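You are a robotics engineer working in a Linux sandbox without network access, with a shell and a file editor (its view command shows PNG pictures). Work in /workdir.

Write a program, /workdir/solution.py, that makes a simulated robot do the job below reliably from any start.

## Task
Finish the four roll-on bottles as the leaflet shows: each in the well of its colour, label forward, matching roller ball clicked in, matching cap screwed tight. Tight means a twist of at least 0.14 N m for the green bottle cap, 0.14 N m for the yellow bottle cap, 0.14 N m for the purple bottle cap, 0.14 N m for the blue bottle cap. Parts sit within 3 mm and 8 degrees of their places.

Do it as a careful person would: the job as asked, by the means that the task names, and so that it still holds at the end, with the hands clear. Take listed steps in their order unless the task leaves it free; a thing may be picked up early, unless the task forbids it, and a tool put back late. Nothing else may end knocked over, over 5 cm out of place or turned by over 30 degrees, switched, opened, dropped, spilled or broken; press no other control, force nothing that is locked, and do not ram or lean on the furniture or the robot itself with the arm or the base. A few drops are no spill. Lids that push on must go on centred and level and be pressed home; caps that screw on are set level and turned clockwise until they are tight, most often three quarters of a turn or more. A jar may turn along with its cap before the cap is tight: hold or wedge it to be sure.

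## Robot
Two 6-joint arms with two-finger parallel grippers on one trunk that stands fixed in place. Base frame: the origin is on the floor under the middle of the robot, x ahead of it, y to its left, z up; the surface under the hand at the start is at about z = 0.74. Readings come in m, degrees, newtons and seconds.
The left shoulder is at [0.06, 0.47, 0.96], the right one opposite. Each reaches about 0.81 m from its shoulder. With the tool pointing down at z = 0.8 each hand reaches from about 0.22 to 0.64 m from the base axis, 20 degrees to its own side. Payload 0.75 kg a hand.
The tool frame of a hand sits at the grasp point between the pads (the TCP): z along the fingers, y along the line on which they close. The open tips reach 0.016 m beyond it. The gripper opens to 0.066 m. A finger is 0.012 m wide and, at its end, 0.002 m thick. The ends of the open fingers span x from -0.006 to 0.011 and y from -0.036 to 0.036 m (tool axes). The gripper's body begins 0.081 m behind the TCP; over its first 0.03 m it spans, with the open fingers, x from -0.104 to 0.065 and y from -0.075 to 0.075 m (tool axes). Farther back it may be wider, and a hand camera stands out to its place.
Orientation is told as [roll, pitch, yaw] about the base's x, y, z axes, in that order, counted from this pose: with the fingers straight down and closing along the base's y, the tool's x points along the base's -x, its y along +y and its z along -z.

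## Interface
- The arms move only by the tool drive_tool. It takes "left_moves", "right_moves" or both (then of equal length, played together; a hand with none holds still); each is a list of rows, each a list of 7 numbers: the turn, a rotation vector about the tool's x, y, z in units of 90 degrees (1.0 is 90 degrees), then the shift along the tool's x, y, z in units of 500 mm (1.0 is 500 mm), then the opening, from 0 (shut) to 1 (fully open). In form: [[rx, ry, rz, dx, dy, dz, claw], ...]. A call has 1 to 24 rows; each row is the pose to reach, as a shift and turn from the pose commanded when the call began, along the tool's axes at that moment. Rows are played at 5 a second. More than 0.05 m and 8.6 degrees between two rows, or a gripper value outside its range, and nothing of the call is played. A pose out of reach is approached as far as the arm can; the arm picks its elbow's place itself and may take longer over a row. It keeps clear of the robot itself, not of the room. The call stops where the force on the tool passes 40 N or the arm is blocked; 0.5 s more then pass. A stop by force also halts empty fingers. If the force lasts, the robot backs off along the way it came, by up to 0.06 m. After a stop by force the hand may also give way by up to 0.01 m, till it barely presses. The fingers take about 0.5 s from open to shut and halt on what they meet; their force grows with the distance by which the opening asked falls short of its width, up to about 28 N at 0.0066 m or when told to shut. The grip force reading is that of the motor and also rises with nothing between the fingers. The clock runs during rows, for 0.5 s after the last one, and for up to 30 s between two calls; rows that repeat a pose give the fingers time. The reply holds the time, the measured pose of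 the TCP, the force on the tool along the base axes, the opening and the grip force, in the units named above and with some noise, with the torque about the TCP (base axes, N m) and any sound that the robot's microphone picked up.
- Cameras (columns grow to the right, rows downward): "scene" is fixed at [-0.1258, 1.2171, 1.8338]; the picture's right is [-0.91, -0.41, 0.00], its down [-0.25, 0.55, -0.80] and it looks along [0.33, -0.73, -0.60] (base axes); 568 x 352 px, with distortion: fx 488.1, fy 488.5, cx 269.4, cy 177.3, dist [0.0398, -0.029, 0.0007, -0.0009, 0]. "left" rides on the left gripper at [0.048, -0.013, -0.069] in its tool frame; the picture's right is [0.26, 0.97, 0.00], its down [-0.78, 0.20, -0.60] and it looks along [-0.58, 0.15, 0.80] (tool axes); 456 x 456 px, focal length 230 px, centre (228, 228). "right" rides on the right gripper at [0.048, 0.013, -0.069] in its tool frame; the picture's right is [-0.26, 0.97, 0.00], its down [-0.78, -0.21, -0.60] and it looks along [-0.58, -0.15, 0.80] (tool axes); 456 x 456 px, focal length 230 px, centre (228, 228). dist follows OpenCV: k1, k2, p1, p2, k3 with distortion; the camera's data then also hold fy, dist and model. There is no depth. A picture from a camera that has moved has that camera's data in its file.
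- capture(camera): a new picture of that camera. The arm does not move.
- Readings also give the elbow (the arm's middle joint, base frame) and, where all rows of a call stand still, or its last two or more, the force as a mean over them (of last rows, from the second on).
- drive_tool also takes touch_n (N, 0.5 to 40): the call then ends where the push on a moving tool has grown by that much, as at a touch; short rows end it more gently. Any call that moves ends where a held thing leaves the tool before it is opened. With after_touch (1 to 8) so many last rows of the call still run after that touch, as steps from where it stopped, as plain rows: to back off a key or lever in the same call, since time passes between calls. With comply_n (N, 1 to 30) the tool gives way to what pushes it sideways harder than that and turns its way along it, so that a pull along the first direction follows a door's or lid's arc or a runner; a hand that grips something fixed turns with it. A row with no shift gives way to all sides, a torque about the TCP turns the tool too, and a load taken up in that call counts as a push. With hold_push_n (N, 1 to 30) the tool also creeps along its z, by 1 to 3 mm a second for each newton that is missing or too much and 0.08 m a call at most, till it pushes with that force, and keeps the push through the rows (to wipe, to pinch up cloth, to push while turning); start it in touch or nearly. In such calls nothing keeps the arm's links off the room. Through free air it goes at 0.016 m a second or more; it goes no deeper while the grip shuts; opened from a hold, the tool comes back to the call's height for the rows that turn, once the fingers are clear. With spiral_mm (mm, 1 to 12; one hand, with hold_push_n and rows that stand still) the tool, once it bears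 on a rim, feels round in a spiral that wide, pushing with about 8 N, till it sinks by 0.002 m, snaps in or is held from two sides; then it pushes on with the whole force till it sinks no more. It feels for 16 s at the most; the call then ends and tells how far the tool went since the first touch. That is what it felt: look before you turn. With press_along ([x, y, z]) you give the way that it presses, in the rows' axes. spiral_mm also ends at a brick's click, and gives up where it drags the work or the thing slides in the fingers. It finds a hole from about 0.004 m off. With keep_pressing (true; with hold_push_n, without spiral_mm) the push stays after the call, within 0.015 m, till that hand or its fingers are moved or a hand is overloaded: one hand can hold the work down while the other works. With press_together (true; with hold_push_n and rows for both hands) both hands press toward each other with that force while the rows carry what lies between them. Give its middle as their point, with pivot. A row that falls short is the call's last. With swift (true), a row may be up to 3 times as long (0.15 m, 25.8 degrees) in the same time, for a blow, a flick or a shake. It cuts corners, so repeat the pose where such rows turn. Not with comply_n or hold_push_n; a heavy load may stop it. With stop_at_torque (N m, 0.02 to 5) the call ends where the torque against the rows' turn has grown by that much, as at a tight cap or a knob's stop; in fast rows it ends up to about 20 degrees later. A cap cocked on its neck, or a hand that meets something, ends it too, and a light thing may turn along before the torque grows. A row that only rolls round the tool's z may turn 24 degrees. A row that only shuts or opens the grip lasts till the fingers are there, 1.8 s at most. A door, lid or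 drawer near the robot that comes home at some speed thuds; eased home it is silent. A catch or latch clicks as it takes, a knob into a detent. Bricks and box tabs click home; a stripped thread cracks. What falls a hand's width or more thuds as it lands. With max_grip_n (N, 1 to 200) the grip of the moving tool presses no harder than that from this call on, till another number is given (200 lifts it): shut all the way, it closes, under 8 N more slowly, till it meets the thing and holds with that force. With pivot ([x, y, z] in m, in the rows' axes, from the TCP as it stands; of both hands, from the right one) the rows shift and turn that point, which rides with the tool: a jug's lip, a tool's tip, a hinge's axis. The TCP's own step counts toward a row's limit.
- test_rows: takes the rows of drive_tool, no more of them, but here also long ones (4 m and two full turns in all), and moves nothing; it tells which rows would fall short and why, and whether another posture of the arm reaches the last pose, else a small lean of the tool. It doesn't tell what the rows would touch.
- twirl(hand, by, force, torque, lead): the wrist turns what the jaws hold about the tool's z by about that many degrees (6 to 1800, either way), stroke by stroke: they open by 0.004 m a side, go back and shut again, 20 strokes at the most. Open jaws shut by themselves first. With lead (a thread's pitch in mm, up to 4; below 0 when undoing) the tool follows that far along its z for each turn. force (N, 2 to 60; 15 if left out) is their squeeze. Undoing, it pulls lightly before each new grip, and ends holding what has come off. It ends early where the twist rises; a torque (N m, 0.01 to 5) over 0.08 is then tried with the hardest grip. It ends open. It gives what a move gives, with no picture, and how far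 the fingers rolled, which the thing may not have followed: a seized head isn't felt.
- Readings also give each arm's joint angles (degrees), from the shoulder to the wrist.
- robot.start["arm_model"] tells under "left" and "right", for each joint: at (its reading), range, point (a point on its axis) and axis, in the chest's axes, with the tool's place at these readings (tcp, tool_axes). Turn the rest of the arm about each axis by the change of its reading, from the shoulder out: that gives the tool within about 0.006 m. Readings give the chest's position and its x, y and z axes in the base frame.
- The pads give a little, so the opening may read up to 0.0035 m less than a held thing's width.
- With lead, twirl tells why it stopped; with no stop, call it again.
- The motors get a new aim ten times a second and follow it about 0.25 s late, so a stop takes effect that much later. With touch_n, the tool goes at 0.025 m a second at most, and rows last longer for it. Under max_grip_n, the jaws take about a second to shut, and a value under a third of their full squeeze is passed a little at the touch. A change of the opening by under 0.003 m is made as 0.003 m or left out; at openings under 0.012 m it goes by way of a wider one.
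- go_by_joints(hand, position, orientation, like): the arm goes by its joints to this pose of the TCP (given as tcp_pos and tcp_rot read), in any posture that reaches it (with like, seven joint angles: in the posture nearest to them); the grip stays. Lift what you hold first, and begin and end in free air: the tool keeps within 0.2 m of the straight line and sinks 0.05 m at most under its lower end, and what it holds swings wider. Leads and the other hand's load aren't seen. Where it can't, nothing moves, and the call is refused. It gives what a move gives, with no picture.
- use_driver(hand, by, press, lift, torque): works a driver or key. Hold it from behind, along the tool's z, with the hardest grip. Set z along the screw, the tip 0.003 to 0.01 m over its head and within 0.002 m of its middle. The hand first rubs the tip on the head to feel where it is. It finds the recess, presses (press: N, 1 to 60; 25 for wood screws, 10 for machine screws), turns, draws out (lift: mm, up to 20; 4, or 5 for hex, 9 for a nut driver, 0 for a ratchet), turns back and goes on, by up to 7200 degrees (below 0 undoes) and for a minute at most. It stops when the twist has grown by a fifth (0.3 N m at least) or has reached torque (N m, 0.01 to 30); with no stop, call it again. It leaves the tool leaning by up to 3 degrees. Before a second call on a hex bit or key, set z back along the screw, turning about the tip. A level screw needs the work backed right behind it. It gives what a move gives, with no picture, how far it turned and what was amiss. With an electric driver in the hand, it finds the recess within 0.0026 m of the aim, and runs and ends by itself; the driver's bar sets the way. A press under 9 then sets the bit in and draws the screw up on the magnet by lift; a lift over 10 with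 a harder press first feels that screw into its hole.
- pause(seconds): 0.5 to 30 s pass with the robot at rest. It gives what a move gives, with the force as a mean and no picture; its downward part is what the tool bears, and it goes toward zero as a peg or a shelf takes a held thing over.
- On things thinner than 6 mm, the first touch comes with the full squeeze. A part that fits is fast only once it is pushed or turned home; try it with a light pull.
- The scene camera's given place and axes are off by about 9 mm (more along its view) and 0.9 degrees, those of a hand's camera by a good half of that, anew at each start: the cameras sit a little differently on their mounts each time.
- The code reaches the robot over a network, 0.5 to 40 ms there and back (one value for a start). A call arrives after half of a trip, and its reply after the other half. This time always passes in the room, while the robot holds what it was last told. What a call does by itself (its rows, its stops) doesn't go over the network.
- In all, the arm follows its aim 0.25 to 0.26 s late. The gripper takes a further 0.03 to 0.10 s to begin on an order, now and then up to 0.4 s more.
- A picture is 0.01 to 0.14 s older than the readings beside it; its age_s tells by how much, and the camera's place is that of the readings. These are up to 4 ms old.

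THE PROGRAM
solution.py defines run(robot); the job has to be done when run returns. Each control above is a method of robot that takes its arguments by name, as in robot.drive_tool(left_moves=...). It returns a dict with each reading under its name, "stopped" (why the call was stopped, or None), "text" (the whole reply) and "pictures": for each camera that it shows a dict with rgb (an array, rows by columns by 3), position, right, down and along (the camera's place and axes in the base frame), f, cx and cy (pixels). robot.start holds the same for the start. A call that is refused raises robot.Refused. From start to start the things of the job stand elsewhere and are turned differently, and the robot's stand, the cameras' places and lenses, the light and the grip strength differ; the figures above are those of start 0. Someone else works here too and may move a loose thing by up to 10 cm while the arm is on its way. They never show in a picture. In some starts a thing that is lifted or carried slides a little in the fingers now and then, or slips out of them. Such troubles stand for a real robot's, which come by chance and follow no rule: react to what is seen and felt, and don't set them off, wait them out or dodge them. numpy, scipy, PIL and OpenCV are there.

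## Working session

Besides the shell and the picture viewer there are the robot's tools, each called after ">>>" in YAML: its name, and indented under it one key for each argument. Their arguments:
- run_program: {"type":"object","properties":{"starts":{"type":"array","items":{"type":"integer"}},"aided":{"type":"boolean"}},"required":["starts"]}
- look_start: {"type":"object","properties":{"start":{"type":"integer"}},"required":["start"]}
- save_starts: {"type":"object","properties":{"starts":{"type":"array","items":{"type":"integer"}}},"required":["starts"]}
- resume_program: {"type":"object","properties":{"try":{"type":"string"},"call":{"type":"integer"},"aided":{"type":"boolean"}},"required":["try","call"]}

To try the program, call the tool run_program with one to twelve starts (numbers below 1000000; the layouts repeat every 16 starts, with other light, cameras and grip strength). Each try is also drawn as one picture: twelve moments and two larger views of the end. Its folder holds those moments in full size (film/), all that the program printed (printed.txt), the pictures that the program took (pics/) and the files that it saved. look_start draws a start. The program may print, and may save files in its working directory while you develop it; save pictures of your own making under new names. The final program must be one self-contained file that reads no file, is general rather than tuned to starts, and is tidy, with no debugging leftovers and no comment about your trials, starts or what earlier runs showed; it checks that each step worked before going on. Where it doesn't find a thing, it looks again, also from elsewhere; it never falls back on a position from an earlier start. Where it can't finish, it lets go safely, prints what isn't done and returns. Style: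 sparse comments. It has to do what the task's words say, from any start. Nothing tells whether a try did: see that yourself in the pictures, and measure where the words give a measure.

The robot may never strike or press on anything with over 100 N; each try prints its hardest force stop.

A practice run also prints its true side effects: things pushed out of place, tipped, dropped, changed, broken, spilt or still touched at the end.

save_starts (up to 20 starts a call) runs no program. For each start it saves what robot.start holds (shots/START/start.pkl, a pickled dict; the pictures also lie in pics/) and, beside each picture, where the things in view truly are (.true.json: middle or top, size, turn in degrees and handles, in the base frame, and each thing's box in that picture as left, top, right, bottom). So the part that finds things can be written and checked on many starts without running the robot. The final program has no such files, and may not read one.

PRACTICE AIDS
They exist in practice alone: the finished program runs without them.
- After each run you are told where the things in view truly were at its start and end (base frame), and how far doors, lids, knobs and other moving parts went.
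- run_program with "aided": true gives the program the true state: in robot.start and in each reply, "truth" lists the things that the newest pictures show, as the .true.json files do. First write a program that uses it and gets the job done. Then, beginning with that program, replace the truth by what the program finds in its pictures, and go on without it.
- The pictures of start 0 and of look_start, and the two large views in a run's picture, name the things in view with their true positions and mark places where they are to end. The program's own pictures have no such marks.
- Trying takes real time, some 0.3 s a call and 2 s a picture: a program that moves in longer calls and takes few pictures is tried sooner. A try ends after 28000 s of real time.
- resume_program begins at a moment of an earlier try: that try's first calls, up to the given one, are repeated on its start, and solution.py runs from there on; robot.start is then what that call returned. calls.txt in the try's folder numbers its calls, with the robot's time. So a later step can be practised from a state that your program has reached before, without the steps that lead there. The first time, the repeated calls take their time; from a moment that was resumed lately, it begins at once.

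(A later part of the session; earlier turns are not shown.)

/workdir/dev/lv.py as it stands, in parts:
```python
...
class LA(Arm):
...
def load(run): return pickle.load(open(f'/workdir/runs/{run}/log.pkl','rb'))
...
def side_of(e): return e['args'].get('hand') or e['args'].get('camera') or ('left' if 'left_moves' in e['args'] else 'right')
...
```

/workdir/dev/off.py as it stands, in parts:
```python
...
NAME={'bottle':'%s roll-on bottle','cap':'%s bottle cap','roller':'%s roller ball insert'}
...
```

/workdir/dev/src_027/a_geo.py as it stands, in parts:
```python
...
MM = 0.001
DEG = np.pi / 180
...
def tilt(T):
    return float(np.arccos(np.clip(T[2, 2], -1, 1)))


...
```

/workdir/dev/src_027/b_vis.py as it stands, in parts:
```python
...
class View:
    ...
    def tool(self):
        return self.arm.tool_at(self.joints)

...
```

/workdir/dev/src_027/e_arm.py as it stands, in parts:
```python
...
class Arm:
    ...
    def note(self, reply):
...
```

```bash
cd /workdir && cat > dev/t74.py <<'EOF'
# believed vs true pose of a thing: t74.py run name a b
exec(open('/workdir/dev/lv.py').read().split("if __name__")[0])
np.set_printoptions(precision=1,suppress=True)
run,c,k,a,b=sys.argv[1:6]; L=load(run)
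for e in L:
    if not int(a)<=e['n']<=int(b): continue
    st=[x.split(':')[0] for x in e['stack']]; s=side_of(e); d=e['arms'][s]; A=LA(s,d); A.note(e['reply']) if e['name']!='capture' else 0
    TR={t['name']:t for t in e['reply'].get('truth') or []}; t=TR.get(NAME[k]%c); B=TR.get(NAME['bottle']%c)
    T=A.tool@d['grasp'] if d['held'] else e['things'][c+' '+k][1]
    print(e['n'],s[0],'/'.join(x for x in st[-5:] if x not in('play','follow','call'))[-24:],'me',T[:3,3]/MM,'tilt %.0f'%(tilt(T)/DEG),'true-me',t and (np.array(t['centre'])-T[:3,3])/MM,t and t['tilt'],'bot',B and (np.array(B['centre'])-e['things'][c+' bottle'][1][:3,3])[:2]/MM,'w %.1f'%(A.width/MM))
EOF
python3 dev/t74.py 029_start1015 blue roller 324 358; python3 - <<'EOF'
import pickle,numpy as np
np.set_printoptions(precision=1,suppress=True,linewidth=200)
L=pickle.load(open('/workdir/runs/029_start1015/log.pkl','rb'))
for s in ('left','right'):
    e=L[100]['arms'][s]['errors']; print(s,np.degrees(e[:6]),e[6:9]*1e3,np.degrees(e[9:12]),e[12:15]*1e3,np.degrees(e[15:]))
L=pickle.load(open('/workdir/runs/029_start1027/log.pkl','rb')); last=None
for e in L[:300]:
    for t in e['reply'].get('truth') or []:
        if t['name']=='purple roller ball insert' and t['centre']!=last: print(e['n'],t['centre'],end=' '); last=t['centre']
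    if e['n']>130: break
EOF
```

```text
324 r fetch/take/travel me [ 405.9 -235.   748.6] tilt 95 true-me [-2.9  1.  -0.6] 95 bot [-2.8  1.1] w 66.0
325 r fetch/take/travel me [ 405.9 -235.   748.6] tilt 95 true-me [-2.9  1.  -0.6] 95 bot [-2.8  1.1] w 66.0
326 r n/insert/fetch/take/look me [ 405.9 -235.   748.6] tilt 95 true-me [-2.9  1.  -0.6] 95 bot [-2.8  1.1] w 66.0
327 r fetch/take/move me [ 405.8 -235.3  748.6] tilt 95 true-me [-2.8  1.3 -0.6] 95 bot [-2.8  1.1] w 30.0
328 r n/insert/fetch/take/look me [ 405.8 -235.3  748.6] tilt 95 true-me [-2.8  1.3 -0.6] 95 bot [-2.8  1.1] w 30.0
329 r take/lower/move me [ 405.8 -235.3  748.6] tilt 95 true-me [-2.8  1.3 -0.6] 95 bot [-2.8  1.1] w 30.0
330 r take/lower/move me [ 405.8 -235.3  748.6] tilt 95 true-me [-2.8  1.3 -0.6] 95 bot [-2.8  1.1] w 30.0
331 r nsert/fetch/take/open_to me [ 405.8 -235.3  748.6] tilt 95 true-me [1.2 2.3 2.4] 94 bot [-2.8  1.1] w 14.3
332 r fetch/take/move me [ 407.9 -235.5  789.3] tilt 95 true-me [-1.9  2.5  1.7] 94 bot [-2.8  1.1] w 14.3
333 r n/insert/fetch/take/look me [ 408.  -235.4  789.4] tilt 95 true-me [-2.   2.4  1.6] 94 bot [-2.8  1.1] w 14.3
334 r insert/hover/travel me [ 485.2 -175.6  882.5] tilt 4 true-me [-3.2  1.6 -1.5] 5 bot [-2.8  1.1] w 14.3
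335 r insert/hover/travel me [ 462.9 -121.8  858. ] tilt 0 true-me [-2.9  1.8 -1. ] 2 bot [-2.8  1.1] w 14.3
336 r ick_in/insert/hover/look me [ 463.  -121.7  858.1] tilt 0 true-me [-3.   1.7 -1.1] 2 bot [-2.8  1.1] w 14.3
337 r feel_for/sink/move me [ 462.  -124.3  849.1] tilt 0 true-me [-3.   2.3 -1.1] 2 bot [-2.8  1.1] w 14.3
338 r feel_for/sink/move me [ 463.8 -123.2  845.8] tilt 0 true-me [-2.8  2.2 -0.8] 2 bot [-2.8  1.1] w 14.3
339 r feel_for/sink/move me [ 461.5 -123.5  841.6] tilt 0 true-me [-3.5  1.5 -1.6] 2 bot [-2.8  1.1] w 14.3
340 r feel_for/sink/move me [ 463.5 -122.6  840. ] tilt 0 true-me [-3.5  1.6 -1. ] 2 bot [-2.8  1.1] w 14.3
341 r feel_for/sink/move me [ 464.3 -121.9  836.4] tilt 0 true-me [-3.3  1.9 -1.4] 2 bot [-2.8  1.1] w 14.3
342 r feel_for/sink/move me [ 464.2 -121.9  836.2] tilt 1 true-me [-3.2  1.9 -1.2] 3 bot [-2.8  1.1] w 14.3
343 r feel_for/relax/move me [ 464.  -122.   836.3] tilt 1 true-me [-3.   2.  -1.3] 3 bot [-2.8  0.1] w 14.3
344 r insert/feel_for/move me [ 463.8 -124.5  835.1] tilt 1 true-me [-2.8  1.5 -1.1] 3 bot [-2.8  1.1] w 14.3
345 r feel_for/sink/move me [ 465.3 -121.8  839.9] tilt 0 true-me [-3.3  1.8 -0.9] 2 bot [-2.8  1.1] w 14.3
346 r feel_for/sink/move me [ 466.5 -121.2  836.5] tilt 0 true-me [-3.5  2.2 -0.5] 2 bot [-2.8  1.1] w 14.3
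347 r feel_for/relax/move me [ 467.  -120.7  836.9] tilt 0 true-me [-3.   1.7 -0.9] 3 bot [-2.8  1.1] w 14.3
348 r insert/feel_for/move me [ 466.7 -121.5  837.2] tilt 0 true-me [-3.7  1.5 -1.2] 2 bot [-2.8  1.1] w 14.3
349 r feel_for/sink/move me [ 460.2 -126.2  837.8] tilt 1 true-me [-3.2  2.2 -0.8] 1 bot [-2.8  1.1] w 14.3
350 r feel_for/sink/move me [ 460.7 -123.1  840.2] tilt 0 true-me [-2.7  2.1 -1.2] 2 bot [-2.8  1.1] w 14.3
351 r feel_for/sink/move me [ 460.  -124.8  838.3] tilt 0 true-me [-3.   1.8 -1.3] 2 bot [-2.8  1.1] w 14.3
352 r feel_for/sink/move me [ 461.1 -122.5  836.5] tilt 0 true-me [-3.1  1.5 -1.5] 2 bot [-2.8  1.1] w 14.3
353 r feel_for/sink/move me [ 461.4 -121.9  836.5] tilt 1 true-me [-3.4  1.9 -1.5] 3 bot [-2.8  1.1] w 14.3
354 r feel_for/relax/move me [ 461.5 -122.1  836.5] tilt 1 true-me [-3.5  2.1 -1.5] 3 bot [-2.8  1.1] w 14.3
355 r insert/feel_for/move me [ 461.4 -122.   837.8] tilt 0 true-me [-3.4  2.  -0.8] 2 bot [-2.8  1.1] w 14.3
356 r feel_for/sink/move me [ 463.  -124.5  839.1] tilt 0 true-me [-3.   1.5 -1.1] 2 bot [-2.8  1.1] w 14.3
357 r feel_for/sink/move me [ 463.1 -125.2  839. ] tilt 0 true-me [-3.1  2.2 -1. ] 2 bot [-2.8  1.1] w 14.3
358 r feel_for/sink/move me [ 465.2 -124.   836.7] tilt 0 true-me [-3.2  2.  -0.7] 2 bot [-2.8  1.1] w 14.3
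left [ 0.8  0.   0.1 -2.  -0.3  2.4] [ 1.  -0.7 -1. ] [-0.1 -0.3  0. ] [0.6 0.4 1.5] [0.1 0.2 0.2]
right [ 0.9  0.7 -0.4 -2.7 -0.8  0.1] [-1.   0.7  0.5] [-0.3 -0.5  0.1] [0.1 1.2 1.3] [-0.2  0.1  0. ]
1 [0.512, -0.081, 0.749] 56 [0.512, -0.077, 0.749] 
```

```bash
cd /workdir && cmp solution.py dev/final_027.py && echo SAME && cat src/[a-y]_*.py | cmp - solution.py && echo SRC_SAME && wc -l solution.py && grep -n -E "open\(|truth|np\.load|pickle|imwrite|\.save\(" solution.py; grep -n "#" solution.py | wc -l; python3 -m pyflakes solution.py 2>&1 | head; ls runs | tail -20
```

```text
SAME
SRC_SAME
2052 solution.py
797:    def in_the_open(self, place):
11
python3.13: No module named pyflakes
026_start57
027_start1012
027_start1013
027_start1014
027_start1015
027_start1016
027_start1017
027_start1018
027_start1019
028_start1020
028_start1021
028_start1022
028_start1023
028_start1024
028_start1025
028_start1026
028_start1027
029_start1015
029_start1024
029_start1027
```

>>> run_program:
  starts: [1028,1029,1030,1031,1032,1033,1034,1035,1036,1037]

```text
start 1028: the program ran to its end; ended at 1092 s after 652 calls; force stops 0; side effects: none; picture: runs/030_start1028/film.png
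truly, at the start (base frame, m): bottle rack middle [0.441, 0.044, 0.756], turned -89.0 degrees; green roll-on bottle middle [0.543, 0.237, 0.777], turned -94.0 degrees; yellow roll-on bottle middle [0.524, 0.148, 0.777], turned 178.0 degrees; purple roll-on bottle middle [0.426, 0.211, 0.777], turned -79.0 degrees; blue roll-on bottle middle [0.442, 0.306, 0.777], turned -58.0 degrees; green roller ball insert middle [0.358, 0.253, 0.748], turned 155.0 degrees; green bottle cap middle [0.503, -0.119, 0.752], turned 161.0 degrees; yellow roller ball insert middle [0.492, -0.164, 0.749], turned 96.0 degrees; yellow bottle cap middle [0.309, 0.197, 0.752], turned -56.0 degrees; purple roller ball insert middle [0.446, -0.188, 0.749], turned -93.0 degrees; purple bottle cap middle [0.342, -0.155, 0.752], turned -100.0 degrees; blue roller ball insert middle [0.349, 0.044, 0.748], turned -103.0 degrees; blue bottle cap middle [0.582, -0.133, 0.752], turned -180.0 degrees; warmer chimney middle [0.34, -0.32, 0.767], turned -90.0 degrees; brass collar middle [0.435, -0.285, 0.747], turned -90.0 degrees; melting cup middle [0.54, -0.315, 0.762], turned -90.0 degrees
truly, at the end (base frame, m): bottle rack middle [0.441, 0.044, 0.756], turned -89.0 degrees; green roll-on bottle middle [0.445, 0.127, 0.787], turned -87.0 degrees; yellow roll-on bottle middle [0.446, 0.072, 0.787], turned -87.0 degrees; purple roll-on bottle middle [0.448, 0.017, 0.787], turned -90.0 degrees; blue roll-on bottle middle [0.449, -0.039, 0.787], turned -89.0 degrees; green bottle cap middle [0.445, 0.127, 0.825], turned -163.0 degrees; yellow bottle cap middle [0.446, 0.072, 0.826], turned 161.0 degrees; purple bottle cap middle [0.448, 0.017, 0.826], turned -160.0 degrees; blue roller ball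 insert middle [0.449, -0.039, 0.828], turned -164.0 degrees; blue bottle cap middle [0.449, -0.039, 0.825], turned 159.0 degrees; tea light middle [0.33, -0.41, 0.748], turned -90.0 degrees; warmer chimney middle [0.34, -0.32, 0.767], turned -90.0 degrees; warmer base middle [0.45, -0.39, 0.747], turned -90.0 degrees; brass collar middle [0.435, -0.285, 0.747], turned -90.0 degrees; melting cup middle [0.54, -0.315, 0.762], turned -90.0 degrees; melting cup lid middle [0.565, -0.41, 0.755], turned -90.0 degrees
the yellow roller has moved
All four bottles are finished.

start 1029: the program ran to its end; ended at 1032 s after 640 calls; force stops 0; side effects: none; picture: runs/030_start1029/film.png
truly, at the start (base frame, m): bottle rack middle [0.495, 0.09, 0.756], turned -88.0 degrees; green roll-on bottle middle [0.459, 0.316, 0.777], turned 93.0 degrees; yellow roll-on bottle middle [0.58, -0.056, 0.777], turned 129.0 degrees; purple roll-on bottle middle [0.595, 0.289, 0.777], turned -162.0 degrees; blue roll-on bottle middle [0.379, 0.209, 0.777], turned 48.0 degrees; green roller ball insert middle [0.324, 0.207, 0.748], turned 127.0 degrees; green bottle cap middle [0.41, -0.061, 0.752], turned -71.0 degrees; yellow roller ball insert middle [0.536, 0.268, 0.749], turned 158.0 degrees; yellow bottle cap middle [0.33, 0.141, 0.752], turned 10.0 degrees; purple roller ball insert middle [0.402, 0.308, 0.749], turned -22.0 degrees; purple bottle cap middle [0.572, 0.062, 0.752], turned -162.0 degrees; blue roller ball insert middle [0.498, 0.378, 0.748], turned -148.0 degrees; blue bottle cap middle [0.375, 0.029, 0.752], turned -176.0 degrees; warmer chimney middle [0.39, -0.27, 0.767], turned -90.0 degrees; brass collar middle [0.485, -0.235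, 0.747], turned -90.0 degrees; roller holder middle [0.625, 0.11, 0.746], turned -90.0 degrees
truly, at the end (base frame, m): bottle rack middle [0.495, 0.09, 0.756], turned -88.0 degrees; green roll-on bottle middle [0.497, 0.173, 0.787], turned -86.0 degrees; yellow roll-on bottle middle [0.499, 0.118, 0.787], turned -87.0 degrees; purple roll-on bottle middle [0.502, 0.063, 0.787], turned -88.0 degrees; blue roll-on bottle middle [0.504, 0.008, 0.787], turned -88.0 degrees; green bottle cap middle [0.497, 0.173, 0.825], turned 71.0 degrees; yellow bottle cap middle [0.499, 0.118, 0.825], turned 180.0 degrees; purple bottle cap middle [0.502, 0.063, 0.826], turned -152.0 degrees; blue bottle cap middle [0.504, 0.008, 0.825], turned -168.0 degrees; tea light middle [0.38, -0.36, 0.748], turned -90.0 degrees; warmer chimney middle [0.39, -0.27, 0.767], turned -90.0 degrees; warmer base middle [0.5, -0.34, 0.747], turned -90.0 degrees; brass collar middle [0.485, -0.235, 0.747], turned -90.0 degrees
All four bottles are finished.

start 1030: the program ran to its end; ended at 1098 s after 649 calls; force stops 0; side effects: none; picture: runs/030_start1030/film.png
truly, at the start (base frame, m): bottle rack middle [0.455, 0.042, 0.756], turned 0.0 degrees; green roll-on bottle middle [0.528, 0.167, 0.777], turned -11.0 degrees; yellow roll-on bottle middle [0.534, 0.221, 0.777], turned 144.0 degrees; purple roll-on bottle middle [0.407, 0.148, 0.777], turned 34.0 degrees; blue roll-on bottle middle [0.392, 0.201, 0.777], turned 84.0 degrees; green roller ball insert middle [0.507, -0.127, 0.748], turned 51.0 degrees; green bottle cap middle [0.347, -0.159, 0.752], turned -136.0 degrees; yellow roller ball insert middle [0.546, -0.075, 0.749], turned 19.0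 degrees; yellow bottle cap middle [0.461, -0.048, 0.752], turned -131.0 degrees; purple roller ball insert middle [0.59, -0.151, 0.749], turned -63.0 degrees; purple bottle cap middle [0.41, -0.273, 0.752], turned 148.0 degrees; blue roller ball insert middle [0.358, -0.255, 0.748], turned -76.0 degrees; blue bottle cap middle [0.51, -0.242, 0.752], turned 172.0 degrees; warmer chimney middle [0.39, -0.37, 0.767], turned -90.0 degrees; brass collar middle [0.485, -0.335, 0.747], turned -90.0 degrees; tea light middle [0.38, -0.46, 0.748], turned -90.0 degrees
truly, at the end (base frame, m): bottle rack middle [0.456, 0.042, 0.756], turned 0.0 degrees; green roll-on bottle middle [0.372, 0.048, 0.787], turned 0.0 degrees; yellow roll-on bottle middle [0.428, 0.047, 0.787], turned 2.0 degrees; purple roll-on bottle middle [0.483, 0.047, 0.787], turned 0.0 degrees; blue roll-on bottle middle [0.538, 0.048, 0.787], turned 0.0 degrees; green bottle cap middle [0.372, 0.048, 0.826], turned -176.0 degrees; yellow bottle cap middle [0.428, 0.047, 0.825], turned -103.0 degrees; purple bottle cap middle [0.483, 0.047, 0.826], turned -67.0 degrees; blue bottle cap middle [0.538, 0.048, 0.825], turned -110.0 degrees; warmer chimney middle [0.39, -0.37, 0.767], turned -90.0 degrees; tea light middle [0.38, -0.46, 0.748], turned -90.0 degrees; warmer base middle [0.5, -0.44, 0.747], turned -90.0 degrees; brass collar middle [0.485, -0.335, 0.747], turned -90.0 degrees; melting cup middle [0.59, -0.365, 0.762], turned -90.0 degrees; melting cup lid middle [0.615, -0.46, 0.755], turned -90.0 degrees
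All four bottles are finished.

start 1031: the program ran to its end; ended at 1160 s after 685 calls; force stops 0; side effects: none; picture: runs/030_start1031/film.png
truly, at the start (base frame, m): bottle rack middle [0.454, -0.04, 0.756], turned -90.0 degrees; green roll-on bottle middle [0.575, 0.08, 0.777], turned -107.0 degrees; yellow roll-on bottle middle [0.344, -0.012, 0.777], turned -13.0 degrees; purple roll-on bottle middle [0.501, 0.141, 0.777], turned -31.0 degrees; blue roll-on bottle middle [0.559, 0.176, 0.777], turned 24.0 degrees; green roller ball insert middle [0.526, 0.018, 0.749], turned -38.0 degrees; green bottle cap middle [0.569, -0.248, 0.752], turned 154.0 degrees; yellow roller ball insert middle [0.518, 0.095, 0.749], turned 179.0 degrees; yellow bottle cap middle [0.333, -0.304, 0.752], turned -26.0 degrees; purple roller ball insert middle [0.319, -0.204, 0.749], turned -76.0 degrees; purple bottle cap middle [0.463, -0.272, 0.752], turned 77.0 degrees; blue roller ball insert middle [0.403, -0.234, 0.748], turned -152.0 degrees; blue bottle cap middle [0.524, -0.042, 0.752], turned 85.0 degrees; brass collar middle [0.435, -0.385, 0.747], turned -90.0 degrees; warmer chimney middle [0.34, -0.42, 0.767], turned -90.0 degrees; melting cup middle [0.54, -0.415, 0.762], turned -90.0 degrees
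truly, at the end (base frame, m): bottle rack middle [0.454, -0.04, 0.756], turned -90.0 degrees; green roll-on bottle middle [0.461, 0.043, 0.787], turned -90.0 degrees; yellow roll-on bottle middle [0.46, -0.012, 0.787], turned -90.0 degrees; purple roll-on bottle middle [0.46, -0.068, 0.787], turned -88.0 degrees; blue roll-on bottle middle [0.46, -0.123, 0.787], turned -89.0 degrees; green bottle cap middle [0.461, 0.043, 0.826], turned -165.0 degrees; yellow roller ball insert middle [0.46, -0.012, 0.828], turned 158.0 degrees; yellow bottle cap middle [0.46, -0.012, 0.825], turned -180.0 degrees; purple bottle cap middle [0.46, -0.068, 0.825], turned 180.0 degrees; blue bottle cap middle [0.46, -0.123, 0.825], turned -105.0 degrees; warmer chimney middle [0.34, -0.42, 0.767], turned -90.0 degrees; tea light middle [0.33, -0.51, 0.748], turned -90.0 degrees; brass collar middle [0.435, -0.385, 0.747], turned -90.0 degrees; warmer base middle [0.45, -0.49, 0.747], turned -90.0 degrees; melting cup middle [0.54, -0.415, 0.762], turned -90.0 degrees; melting cup lid middle [0.565, -0.51, 0.755], turned -90.0 degrees
the blue cap has moved
All four bottles are finished.

start 1032: the program ran to its end; ended at 1123 s after 698 calls; force stops 0; side effects: none; picture: runs/030_start1032/film.png
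truly, at the start (base frame, m): bottle rack middle [0.517, -0.023, 0.756], turned -91.0 degrees; green roll-on bottle middle [0.585, 0.262, 0.777], turned 81.0 degrees; yellow roll-on bottle middle [0.448, 0.281, 0.777], turned -87.0 degrees; purple roll-on bottle middle [0.34, 0.198, 0.777], turned 39.0 degrees; blue roll-on bottle middle [0.436, 0.049, 0.777], turned -111.0 degrees; green roller ball insert middle [0.359, 0.072, 0.748], turned 125.0 degrees; green bottle cap middle [0.594, -0.269, 0.752], turned -129.0 degrees; yellow roller ball insert middle [0.496, 0.184, 0.749], turned -87.0 degrees; yellow bottle cap middle [0.451, -0.233, 0.752], turned -177.0 degrees; purple roller ball insert middle [0.395, 0.26, 0.749], turned -15.0 degrees; purple bottle cap middle [0.519, -0.212, 0.752], turned 45.0 degrees; blue roller ball insert middle [0.52, 0.27, 0.748], turned 123.0 degrees; blue bottle cap middle [0.364, -0.046, 0.752], turned -10.0 degrees; warmer chimney middle [0.39, -0.37, 0.767], turned -90.0 degrees; roller holder middle [0.625, 0.01, 0.746], turned -90.0 degrees; brass collar middle [0.485, -0.335, 0.747], turned -90.0 degrees
truly, at the end (base frame, m): bottle rack middle [0.517, -0.023, 0.756], turned -91.0 degrees; green roll-on bottle middle [0.524, 0.059, 0.787], turned -90.0 degrees; yellow roll-on bottle middle [0.524, 0.004, 0.787], turned -90.0 degrees; purple roll-on bottle middle [0.522, -0.051, 0.787], turned -91.0 degrees; blue roll-on bottle middle [0.522, -0.106, 0.787], turned -89.0 degrees; green bottle cap middle [0.524, 0.059, 0.825], turned -142.0 degrees; yellow bottle cap middle [0.524, 0.004, 0.825], turned -172.0 degrees; purple roller ball insert middle [0.522, -0.051, 0.828], turned 143.0 degrees; purple bottle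 cap middle [0.522, -0.051, 0.825], turned -92.0 degrees; blue roller ball insert middle [0.522, -0.106, 0.828], turned 166.0 degrees; blue bottle cap middle [0.522, -0.106, 0.825], turned 177.0 degrees; warmer chimney middle [0.39, -0.37, 0.767], turned -90.0 degrees; tea light middle [0.38, -0.46, 0.748], turned -90.0 degrees; warmer base middle [0.5, -0.44, 0.747], turned -90.0 degrees; brass collar middle [0.485, -0.335, 0.747], turned -90.0 degrees; melting cup middle [0.59, -0.365, 0.762], turned -90.0 degrees
All four bottles are finished.

start 1033: the program ran to its end; ended at 1081 s after 640 calls; force stops 0; side effects: none; picture: runs/030_start1033/film.png
truly, at the start (base frame, m): bottle rack middle [0.411, 0.003, 0.756], turned 176.0 degrees; green roll-on bottle middle [0.403, 0.241, 0.777], turned -118.0 degrees; yellow roll-on bottle middle [0.289, 0.169, 0.777], turned -68.0 degrees; purple roll-on bottle middle [0.377, -0.093, 0.777], turned 152.0 degrees; blue roll-on bottle middle [0.566, 0.225, 0.777], turned -90.0 degrees; green roller ball insert middle [0.546, 0.135, 0.748], turned 161.0 degrees; green bottle cap middle [0.427, -0.236, 0.752], turned 47.0 degrees; yellow roller ball insert middle [0.498, -0.272, 0.749], turned -50.0 degrees; yellow bottle cap middle [0.31, -0.095, 0.752], turned -98.0 degrees; purple roller ball insert middle [0.422, 0.115, 0.749], turned -93.0 degrees; purple bottle cap middle [0.534, -0.208, 0.752], turned -44.0 degrees; blue roller ball insert middle [0.461, -0.086, 0.748], turned 100.0 degrees; blue bottle cap middle [0.55, -0.263, 0.752], turned -23.0 degrees; warmer chimney middle [0.34, -0.42, 0.767], turned -90.0 degrees; brass collar middle [0.435, -0.385, 0.747], turned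 -90.0 degrees; roller holder middle [0.575, -0.04, 0.746], turned -90.0 degrees
truly, at the end (base frame, m): bottle rack middle [0.411, 0.003, 0.756], turned 176.0 degrees; green roll-on bottle middle [0.493, -0.009, 0.787], turned 176.0 degrees; yellow roll-on bottle middle [0.437, -0.006, 0.787], turned 176.0 degrees; purple roll-on bottle middle [0.382, -0.001, 0.787], turned 176.0 degrees; blue roll-on bottle middle [0.328, 0.003, 0.787], turned 177.0 degrees; green bottle cap middle [0.493, -0.009, 0.826], turned -80.0 degrees; yellow bottle cap middle [0.437, -0.006, 0.825], turned -106.0 degrees; purple bottle cap middle [0.382, -0.001, 0.825], turned -93.0 degrees; blue bottle cap middle [0.328, 0.003, 0.825], turned -74.0 degrees; warmer chimney middle [0.34, -0.42, 0.767], turned -90.0 degrees; tea light middle [0.33, -0.51, 0.748], turned -90.0 degrees; brass collar middle [0.435, -0.385, 0.747], turned -90.0 degrees; warmer base middle [0.45, -0.49, 0.747], turned -90.0 degrees; melting cup middle [0.54, -0.415, 0.762], turned -90.0 degrees; melting cup lid middle [0.565, -0.51, 0.755], turned -90.0 degrees
All four bottles are finished.

start 1034: the program ran to its end; ended at 1126 s after 700 calls; force stops 0; side effects: none; picture: runs/030_start1034/film.png
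truly, at the start (base frame, m): bottle rack middle [0.523, 0.107, 0.756], turned -97.0 degrees; green roll-on bottle middle [0.406, -0.031, 0.777], turned 6.0 degrees; yellow roll-on bottle middle [0.369, 0.041, 0.777], turned 40.0 degrees; purple roll-on bottle middle [0.634, 0.264, 0.777], turned 145.0 degrees; blue roll-on bottle middle [0.576, 0.316, 0.777], turned -66.0 degrees; green roller ball insert middle [0.371, 0.257, 0.748], turned 94.0 degrees; green bottle cap middle [0.384, -0.222, 0.752], turned -30.0 degrees; yellow roller ball insert middle [0.384, 0.176, 0.749], turned 76.0 degrees; yellow bottle cap middle [0.398, -0.097, 0.752], turned 140.0 degrees; purple roller ball insert middle [0.539, -0.196, 0.749], turned -149.0 degrees; purple bottle cap middle [0.482, -0.102, 0.752], turned -167.0 degrees; blue roller ball insert middle [0.321, -0.013, 0.748], turned -154.0 degrees; blue bottle cap middle [0.434, 0.165, 0.752], turned 79.0 degrees; warmer chimney middle [0.39, -0.32, 0.767], turned -90.0 degrees; brass collar middle [0.485, -0.285, 0.747], turned -90.0 degrees; tea light middle [0.38, -0.41, 0.748], turned -90.0 degrees
truly, at the end (base frame, m): bottle rack middle [0.523, 0.107, 0.756], turned -97.0 degrees; green roll-on bottle middle [0.539, 0.188, 0.787], turned -97.0 degrees; yellow roll-on bottle middle [0.532, 0.133, 0.787], turned -95.0 degrees; purple roll-on bottle middle [0.526, 0.079, 0.787], turned -96.0 degrees; blue roll-on bottle middle [0.519, 0.024, 0.787], turned -97.0 degrees; green bottle cap middle [0.539, 0.188, 0.825], turned -151.0 degrees; yellow bottle cap middle [0.532, 0.133, 0.825], turned 180.0 degrees; purple bottle cap middle [0.526, 0.079, 0.825], turned -161.0 degrees; blue bottle cap middle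 [0.519, 0.024, 0.825], turned 179.0 degrees; tea light middle [0.38, -0.41, 0.748], turned -90.0 degrees; warmer chimney middle [0.39, -0.32, 0.767], turned -90.0 degrees; warmer base middle [0.5, -0.39, 0.747], turned -90.0 degrees; melting cup middle [0.59, -0.315, 0.762], turned -90.0 degrees; melting cup lid middle [0.615, -0.41, 0.755], turned -90.0 degrees
the yellow roller does not click in
All four bottles are finished.

start 1035: the program ran to its end; ended at 1174 s after 691 calls; force stops 0; side effects: none; picture: runs/030_start1035/film.png
truly, at the start (base frame, m): bottle rack middle [0.504, 0.06, 0.756], turned -90.0 degrees; green roll-on bottle middle [0.493, 0.233, 0.777], turned 127.0 degrees; yellow roll-on bottle middle [0.34, 0.235, 0.777], turned 22.0 degrees; purple roll-on bottle middle [0.395, 0.091, 0.777], turned 95.0 degrees; blue roll-on bottle middle [0.568, 0.213, 0.777], turned -86.0 degrees; green roller ball insert middle [0.576, 0.04, 0.748], turned 27.0 degrees; green bottle cap middle [0.521, -0.197, 0.752], turned -165.0 degrees; yellow roller ball insert middle [0.331, 0.096, 0.749], turned 149.0 degrees; yellow bottle cap middle [0.374, -0.067, 0.752], turned 10.0 degrees; purple roller ball insert middle [0.577, -0.063, 0.749], turned -60.0 degrees; purple bottle cap middle [0.54, -0.119, 0.752], turned -134.0 degrees; blue roller ball insert middle [0.505, 0.3, 0.749], turned -69.0 degrees; blue bottle cap middle [0.348, 0.017, 0.752], turned -160.0 degrees; warmer chimney middle [0.39, -0.32, 0.767], turned -90.0 degrees; brass collar middle [0.485, -0.285, 0.747], turned -90.0 degrees; tea light middle [0.38, -0.41, 0.748], turned -90.0 degrees
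truly, at the end (base frame, m): bottle rack middle [0.501, 0.061, 0.756], turned -89.0 degrees; green roll-on bottle middle [0.506, 0.143, 0.787], turned -89.0 degrees; yellow roll-on bottle middle [0.506, 0.088, 0.787], turned -89.0 degrees; purple roll-on bottle middle [0.508, 0.033, 0.787], turned -89.0 degrees; blue roll-on bottle middle [0.509, -0.022, 0.787], turned -87.0 degrees; green bottle cap middle [0.506, 0.143, 0.826], turned -177.0 degrees; yellow bottle cap middle [0.506, 0.088, 0.825], turned -151.0 degrees; purple bottle cap middle [0.508, 0.033, 0.825], turned -165.0 degrees; blue bottle cap middle [0.509, -0.022, 0.825], turned 154.0 degrees; tea light middle [0.38, -0.41, 0.748], turned -90.0 degrees; warmer chimney middle [0.39, -0.32, 0.767], turned -90.0 degrees; warmer base middle [0.5, -0.39, 0.747], turned -90.0 degrees; brass collar middle [0.485, -0.285, 0.747], turned -90.0 degrees; melting cup middle [0.59, -0.315, 0.762], turned -90.0 degrees; melting cup lid middle [0.615, -0.41, 0.755], turned -90.0 degrees
the green roller has moved
All four bottles are finished.

start 1036: the program ran to its end; ended at 1198 s after 696 calls; force stops 0; side effects: none; picture: runs/030_start1036/film.png
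truly, at the start (base frame, m): bottle rack middle [0.494, -0.014, 0.756], turned 98.0 degrees; green roll-on bottle middle [0.587, 0.114, 0.777], turned 104.0 degrees; yellow roll-on bottle middle [0.355, 0.203, 0.777], turned -13.0 degrees; purple roll-on bottle middle [0.484, 0.222, 0.777], turned -144.0 degrees; blue roll-on bottle middle [0.564, 0.228, 0.777], turned 111.0 degrees; green roller ball insert middle [0.363, -0.231, 0.748], turned 94.0 degrees; green bottle cap middle [0.616, -0.19, 0.752], turned -29.0 degrees; yellow roller ball insert middle [0.473, 0.159, 0.749], turned 40.0 degrees; yellow bottle cap middle [0.463, -0.243, 0.752], turned -95.0 degrees; purple roller ball insert middle [0.455, -0.181, 0.749], turned 10.0 degrees; purple bottle cap middle [0.542, -0.196, 0.752], turned -68.0 degrees; blue roller ball insert middle [0.56, -0.275, 0.748], turned -139.0 degrees; blue bottle cap middle [0.381, -0.176, 0.752], turned -124.0 degrees; warmer chimney middle [0.39, -0.42, 0.767], turned -90.0 degrees; brass collar middle [0.485, -0.385, 0.747], turned -90.0 degrees; roller holder middle [0.625, -0.04, 0.746], turned -90.0 degrees
truly, at the end (base frame, m): bottle rack middle [0.495, -0.014, 0.756], turned 98.0 degrees; green roll-on bottle middle [0.5, -0.096, 0.787], turned 97.0 degrees; yellow roll-on bottle middle [0.493, -0.042, 0.787], turned 99.0 degrees; purple roll-on bottle middle [0.485, 0.013, 0.787], turned 98.0 degrees; blue roll-on bottle middle [0.477, 0.067, 0.787], turned 100.0 degrees; green bottle cap middle [0.5, -0.096, 0.825], turned 171.0 degrees; yellow bottle cap middle [0.493, -0.042, 0.825], turned 180.0 degrees; purple bottle cap middle [0.485, 0.013, 0.825], turned 166.0 degrees; blue bottle cap middle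 [0.477, 0.067, 0.826], turned 171.0 degrees; warmer chimney middle [0.39, -0.42, 0.767], turned -90.0 degrees; tea light middle [0.38, -0.51, 0.748], turned -90.0 degrees; brass collar middle [0.485, -0.385, 0.747], turned -90.0 degrees; warmer base middle [0.5, -0.49, 0.747], turned -90.0 degrees; melting cup middle [0.59, -0.415, 0.762], turned -90.0 degrees; melting cup lid middle [0.615, -0.51, 0.755], turned -90.0 degrees
All four bottles are finished.

start 1037: the program ran to its end; ended at 1041 s after 625 calls; force stops 0; side effects: none; picture: runs/030_start1037/film.png
truly, at the start (base frame, m): bottle rack middle [0.453, 0.06, 0.756], turned -93.0 degrees; green roll-on bottle middle [0.514, 0.238, 0.777], turned 156.0 degrees; yellow roll-on bottle middle [0.34, 0.268, 0.777], turned -85.0 degrees; purple roll-on bottle middle [0.281, 0.049, 0.777], turned 85.0 degrees; blue roll-on bottle middle [0.61, 0.29, 0.777], turned 155.0 degrees; green roller ball insert middle [0.377, 0.327, 0.748], turned -156.0 degrees; green bottle cap middle [0.585, -0.079, 0.752], turned 90.0 degrees; yellow roller ball insert middle [0.5, 0.307, 0.749], turned 113.0 degrees; yellow bottle cap middle [0.297, -0.066, 0.752], turned -39.0 degrees; purple roller ball insert middle [0.361, -0.103, 0.749], turned -148.0 degrees; purple bottle cap middle [0.444, -0.197, 0.752], turned 152.0 degrees; blue roller ball insert middle [0.361, -0.041, 0.748], turned 105.0 degrees; blue bottle cap middle [0.331, 0.126, 0.752], turned -64.0 degrees; warmer chimney middle [0.34, -0.32, 0.767], turned -90.0 degrees; brass collar middle [0.435, -0.285, 0.747], turned -90.0 degrees; roller holder middle [0.575, 0.06, 0.746], turned -90.0 degrees
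truly, at the end (base frame, m): bottle rack middle [0.453, 0.06, 0.756], turned -93.0 degrees; green roll-on bottle middle [0.464, 0.142, 0.787], turned -91.0 degrees; yellow roll-on bottle middle [0.461, 0.087, 0.787], turned -92.0 degrees; purple roll-on bottle middle [0.458, 0.033, 0.787], turned -93.0 degrees; blue roll-on bottle middle [0.454, -0.022, 0.787], turned -92.0 degrees; green bottle cap middle [0.464, 0.142, 0.825], turned 163.0 degrees; yellow bottle cap middle [0.461, 0.087, 0.825], turned -159.0 degrees; purple bottle cap middle [0.458, 0.033, 0.825], turned -159.0 degrees; blue bottle cap middle [0.454, -0.022, 0.825], turned 158.0 degrees; tea light middle [0.33, -0.41, 0.748], turned -90.0 degrees; warmer chimney middle [0.34, -0.32, 0.767], turned -90.0 degrees; warmer base middle [0.45, -0.39, 0.747], turned -90.0 degrees; melting cup middle [0.54, -0.315, 0.762], turned -90.0 degrees; melting cup lid middle [0.565, -0.41, 0.755], turned -90.0 degrees
All four bottles are finished.
```

```bash
cd /workdir && ls runs/030_start1034 runs/030_start1034/pics | head -30; cat runs/030_start1034/printed.txt; grep -n "does not click" solution.py; cat dev/lv.py | head -40; cat dev/pics.py
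```

```text
runs/030_start1034:
calls.txt
film
film.png
pics
printed.txt
solution.py

runs/030_start1034/pics:
000_left.json
000_left.png
000_right.json
000_right.png
000_scene.json
000_scene.png
005_left.json
005_left.png
007_left.json
007_left.png
009_left.json
009_left.png
012_left.json
012_left.png
014_left.json
014_left.png
017_left.json
017_left.png
019_left.json
019_left.png
022_left.json
the yellow roller does not click in
All four bottles are finished.
1958:            raise Trouble(f'the {roller} does not click in')
# lv.py run from to [p]  : lists calls; with p draws the pictures
exec(open('/workdir/dev/off.py').read())
import os
class LA(Arm):
    def __init__(s,side,d): s.side=side; s.shoulder=np.array([.06,.47*SIDES[side],.96]); s.errors=d['errors']; s.mount=d['mount']; s.told_mount=d['told']; s.grasp=d['grasp']; s.held=None; s.sounds=''; s.goal=d['goal']; s.width=d['width']; s.joints=d['joints']
LA.torque=property(lambda s: np.array(s.reply[s.side+"_wrist_torque"]))
def load(run): return pickle.load(open(f'/workdir/runs/{run}/log.pkl','rb'))
_F={}
def picfile(run,e):
    if run not in _F:
        fs=sorted(glob.glob(f"/workdir/runs/{run}/pics/*_*.png"),key=lambda f:int(os.path.basename(f).split('_')[0])); caps=[x['n'] for x in load(run) if x['name']=='capture']; _F[run]=dict(zip(caps,fs[len(fs)-len(caps):]))
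    return _F[run][e['n']]
def view_of(run,e,later=None):
    s=e['args']['camera']; a=LA(s,(later or e)['arms'][s]); p=dict(e['pic'],rgb=cv2.imread(picfile(run,e))[...,::-1])
    return View(p,a,backward(a.shoulder,camera_pose(p)@inv(a.told_mount)),e['arms'][s]['width'])
def world_of(e,arms=None):
    W=World(arms or [LA(s,e['arms'][s]) for s in SIDES])
    for t in [W.rack,*W.parts.values()]: t.state,t.T=e['things'][str(t)]
    return W
def side_of(e): return e['args'].get('hand') or e['args'].get('camera') or ('left' if 'left_moves' in e['args'] else 'right')
def overlay(run,e,nxt,k=2):
    v=view_of(run,e); W=world_of(nxt); im=None; d=nxt['arms'][v.arm.side]
    for t in W.known():
        T=v.tool@d['grasp'] if d['held']==str(t) else t.T
        sh=PATCHES if t.kind=='rack' else BODIES[t.kind]
        im=draw(v,[apply(inv(v.camera)@T,s) for s in sh],(255,0,0) if t.state!='held' else (0,255,255),im,k)
    return im[::-1,::-1]
def full(run,n):
    L=load(run); e=[x for x in L if x['n']==n][0]; W=world_of(e); S=pickle.load(open(sorted(glob.glob(f'/workdir/runs/{run}/state_*.pkl'))[0],'rb'))
    W.room=Room.__new__(Room); W.room.__dict__.update(S['room'])
    for a in W.arms:
        h=e['arms'][a.side]['held']; a.held=[t for t in W.parts.values() if str(t)==h][0] if h else None
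    return W,e
if __name__=='__main__':
    run=sys.argv[1]; L=load(run); a,b=int(sys.argv[2]),int(sys.argv[3]); ims=[]; lab=[]; np.set_printoptions(precision=1)
    for i,e in enumerate(L):
        if not a<=e['n']<=b: continue
        s=side_of(e); r=e['reply']; st='/'.join(x.split(':')[0] for x in e['stack'][2:] if not x.startswith(('play','follow','call','work','g:','attempt','body')))
        if e['name']=='capture':
            if 'p' not in sys.argv[4:]: print(e['n'],'LOOK',s,st)
# pics.py run n1 n2 ...: montage of the pictures, upright
import sys,glob,cv2,numpy as np
run=sys.argv[1]; ims=[]
for n in sys.argv[2:]:
    f=glob.glob(f'/workdir/runs/{run}/pics/{int(n):03d}_*.png')[0]
    im=cv2.imread(f)
    im=cv2.resize(im[::-1,::-1] if 'scene' not in f else im,(380,380)); im=((im/255)**.8*255).astype('u1')
    cv2.putText(im,n,(5,20),0,.6,(0,255,255),2); ims.append(im)
while len(ims)%4: ims.append(ims[0]*0)
cv2.imwrite('/workdir/v/a.png',np.vstack([np.hstack(ims[i:i+4]) for i in range(0,len(ims),4)]))
```

View /workdir/runs/030_start1034/film.png

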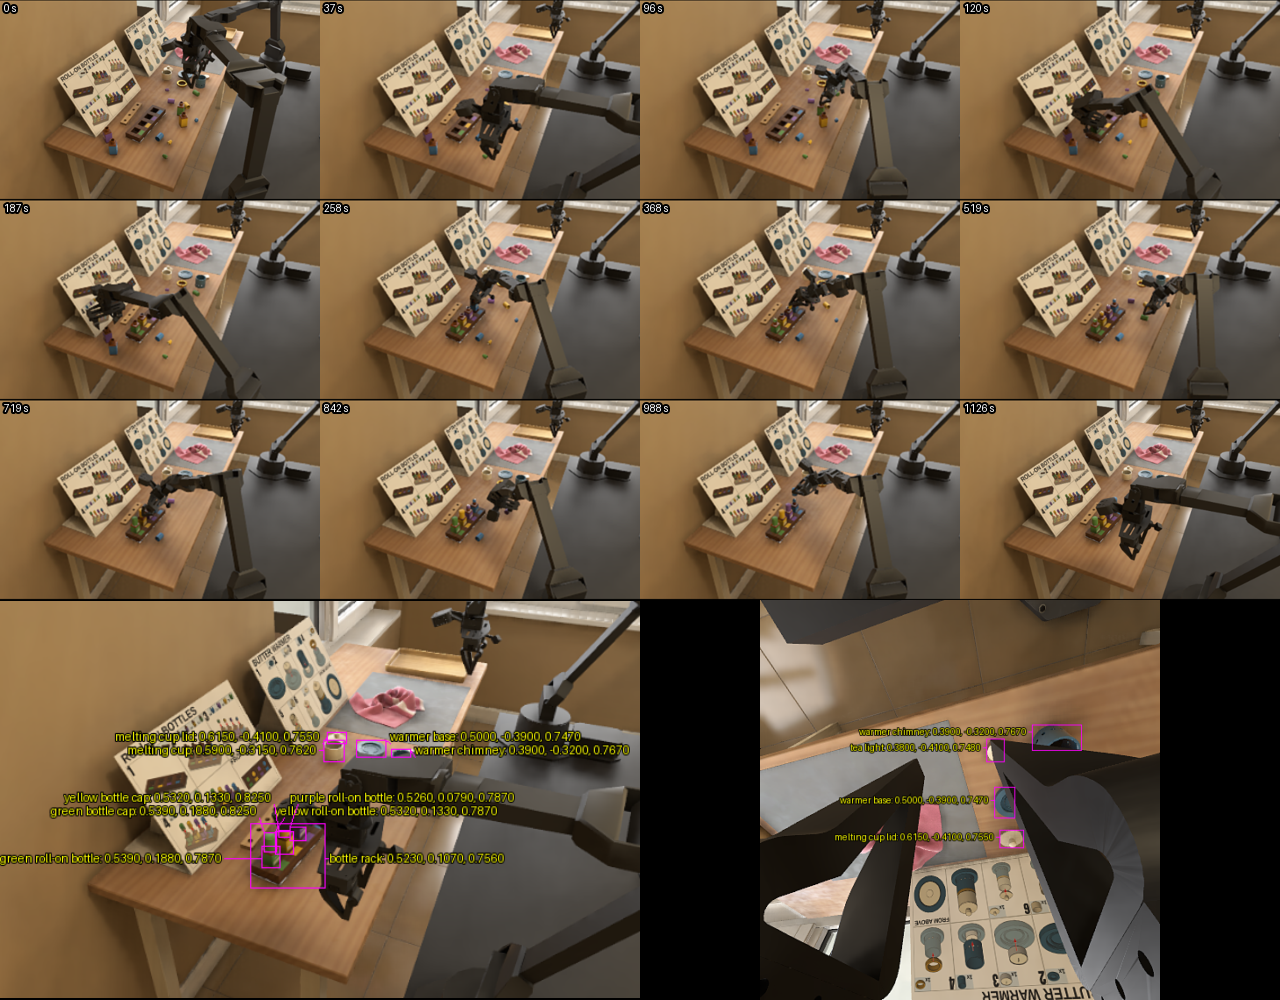

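```bash
cd /workdir && sed -n 1880,2052p solution.py
```

```text
        self.sink(arm, seat, (16, 10, 6, 4))
        if kind == 'bottle' and above() > 8 * MM:
            arm.seek_hole()
        for nudge in NUDGES @ [np.cross(aside, UP), aside]:
            if kind == 'bottle' or above() < ENTERED[kind]:
                break
            arm.relax()
            arm.move(shifted(arm.tool, (ENTRY[kind] + 4 * MM - above()) * UP), 0.04)
            self.sink(arm, shifted(seat, nudge), (5, 4, 3))
        if -4 * MM < above() < ENTERED[kind] or 'snap' in arm.sounds:
            return True
        arm.relax()
        arm.move(shifted(arm.tool, (ENTRY[kind] + 0.015 - above()) * UP), 0.05)
        return False

    def insert(self, thing):
        """Fetches the thing and lowers it onto its seat; returns the arm, which still holds it."""
        arm = self.fetch(thing)
        arm.sounds = ''
        for _ in range(2):
            if self.feel_for(arm, self.hover(arm)):
                return arm
            self.measure_rack()
        raise Trouble(f'the {thing} does not go onto its seat')

    def leave(self, arm):
        thing = arm.held
        arm.relax()
        try:
            self.let_go(arm)
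        finally:
            thing.state, thing.T = 'fitted', self.world.seat(thing)

    def inspect(self, thing):
        """Looks at a fitted thing from its sides; returns its pose if it sits wrong, raises Changed if it is gone."""
        world, spot, tried, wrong = self.world, thing.middle + 0.01 * UP * (thing.kind == 'bottle'), [], []
        front, back = (unit(0.6 * UP + sign * world.rack.T[:3, 1]) for sign in (-1, 1))

        def wish(eye):
            return 12 * min(1 - eye @ front, 1.15 - eye @ back) + 4 * sum(eye @ old > 0.92 for old in tried)

        while len(tried) < 4 and len(wrong) < 2:
            view = self.look_at(spot, wish, 0.125)
            tried.append(unit(view.camera[:3, 3] - spot))
            if world.rack_shift(view, thing.place) > 1.5 * MM:
                self.measure_rack()
            seen, right = world.near_seat(view, thing)
            if right:
                return None
            if seen is not None:
                wrong.append(seen)
        if wrong:
            return wrong[-1]
        seat = thing.T
        if self.attempt(self.find, thing, tries=1) and norm(thing.place - seat[:3, 3]) > 4 * MM:
            raise Changed(f'the {thing} has fallen')
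        thing.state, thing.T = 'fitted', seat
        return None

    def set_on(self, thing):
        """Puts a thing that needs no pressing in its place."""
        if thing.state != 'fitted':
            self.leave(self.insert(thing))
        wrong = self.inspect(thing)
        if wrong is not None:
            thing.state, thing.T, thing.clues = 'loose', wrong, [] if thing.kind == 'bottle' else thing.clues
            raise Trouble(f'the {thing} does not sit right')

    def click_in(self, roller):
        if roller.state == 'fitted':
            return
        arm = self.insert(roller)
        tool = arm.tool
        with contextlib.suppress(Stopped):
            for push in (10, 14, 18):
                if 'snap' not in arm.sounds and (tool - arm.tool)[2, 3] < 3.5 * MM:
                    arm.press(tool, push, (tool @ arm.grasp)[:3, 3])
        if 'snap' not in arm.sounds:
            raise Trouble(f'the {roller} does not click in')
        self.leave(arm)

    def twist_cap(self, arm, cap, lean, yaws):
        """One stroke with the cap in the fingers; returns whether the cap withstood it."""
        path, lowest = [], self.world.seat(cap)[2, 3] - THREAD_LENGTH
        for before, yaw in zip(yaws, yaws[1:]):
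            cap.T = shifted(cap.T, -min(THREAD_PITCH * (before - yaw) / (2 * np.pi), cap.place[2] - lowest) * UP)
            path.append(arm.joints_for(shifted(turning_pose(cap, yaw, lean), -MM * UP)))
        try:
            arm.follow(path, stop_at_torque=TIGHT)
        except Stopped as stop:
            arm.relax()
            if 'torque' not in str(stop):
                raise
            return True
        return False

    def screw(self, cap):
        """Turns the cap stroke by stroke until it withstands the twist, and again in a new grip."""
        width, withstood = WIDTHS['cap'], False
        for measured in (False, True):
            arm, lean, first, last = stroke(self.world, cap)
            arm.opening = width + WIDER_TO_TAKE
            self.travel(arm, shifted(turning_pose(cap, first, lean), 0.03 * UP))
            if measured or self.world.rack_shift(arm.look(), cap.place) < 2.5 * MM:
                break
            self.measure_rack()
        yaws = np.arange(first, last, -6.8 * DEG)
        arm.move(shifted(turning_pose(cap, first, lean), 0.015 * UP), learn=0.7)
        for _ in range(int(1000 * DEG / (first - last)) + 3):
            arm.move(turning_pose(cap, first, lean), 0.04, learn=0.5)
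            arm.open_to(0, 1, max_grip_n=CAP_GRIP)
            if abs(arm.width - width) > 4 * MM:
                raise Changed(f'the fingers missed the {cap}')
            before, withstood = withstood, self.twist_cap(arm, cap, lean, yaws[:5] if withstood else yaws)
            arm.open_to(width + WIDER_TO_TAKE, 1)
            if before and withstood:
                arm.move(shifted(arm.tool, 0.04 * UP))
                return
            reached = first + wrap(heading(arm.tool[:3, 1]) - heading(facing(first)[:, 1]) + 150 * DEG) - 150 * DEG
            back = np.arange(reached, first, 7.5 * DEG)
            arm.follow([arm.joints_for(turning_pose(cap, yaw, lean)) for yaw in back], rest=0)
        raise Trouble(f'the {cap} does not get tight')

    def screw_on(self, cap):
        if cap.state == 'fitted':
            self.inspect(cap)
        else:
            self.set_on(cap)
        self.screw(cap)
        cap.T = shifted(self.world.seat(cap), -THREAD_LENGTH * UP)
        if self.inspect(cap) is not None:
            raise Trouble(f'the {cap} is not screwed home')

    def recover(self):
        """Frees the hand after a step has failed."""
        arm = self.busy
        if arm:
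            arm.relax()
            if not arm.held:
                arm.open_to(max(arm.width, WIDTHS['cap']) + WIDER_TO_LEAVE)
            arm.move(arm.tool_at(raised(arm, arm.tool, min(arm.tool[2, 3] + 0.05, 0.9), 0)), 0.05)
            if arm.held:
                self.put_aside(arm)

    def attempt(self, step, *things, tries=3):
        """Does a step, with the hand freed after each failure; returns whether it worked."""
        for k in range(2 * tries):
            try:
                if k % 2 == 0:
                    step(*things)
                    return True
                self.recover()
            except (Trouble, self.robot.Refused, ValueError, cv2.error) as trouble:
                print(trouble)
        return False

    def work(self):
        """Does the job in the leaflet's order; returns the parts that are not in place."""
        undone = list(self.world.parts.values())
        if self.attempt(self.find_all, tries=2):
            self.attempt(self.make_room)
            for kind, step in (('bottle', self.set_on), ('roller', self.click_in), ('cap', self.screw_on)):
                for colour in COLOURS * 2:
                    thing = next((thing for thing in undone if thing.colour == colour), None)
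                    if thing and thing.kind == kind and self.attempt(step, thing):
                        undone.remove(thing)
        self.attempt(self.finish)
        return undone


def run(robot):
    undone = Job(robot).work()
    print('Not done: ' + ', '.join(map(str, undone)) if undone else 'All four bottles are finished.')
```

```bash
cd /workdir && head -5 runs/030_start1034/calls.txt | cut -c1-250; grep -n -i -E "click|sound|thud" runs/030_start1034/calls.txt | cut -c1-220 | head -30; grep -n "hold_push" runs/030_start1034/calls.txt | cut -c1-200 | head -60
```

```text
1 1.6 s go_by_joints
2 3.3 s go_by_joints
3 5.5 s drive_tool
4 5.5 s capture
5 7.3 s drive_tool
```

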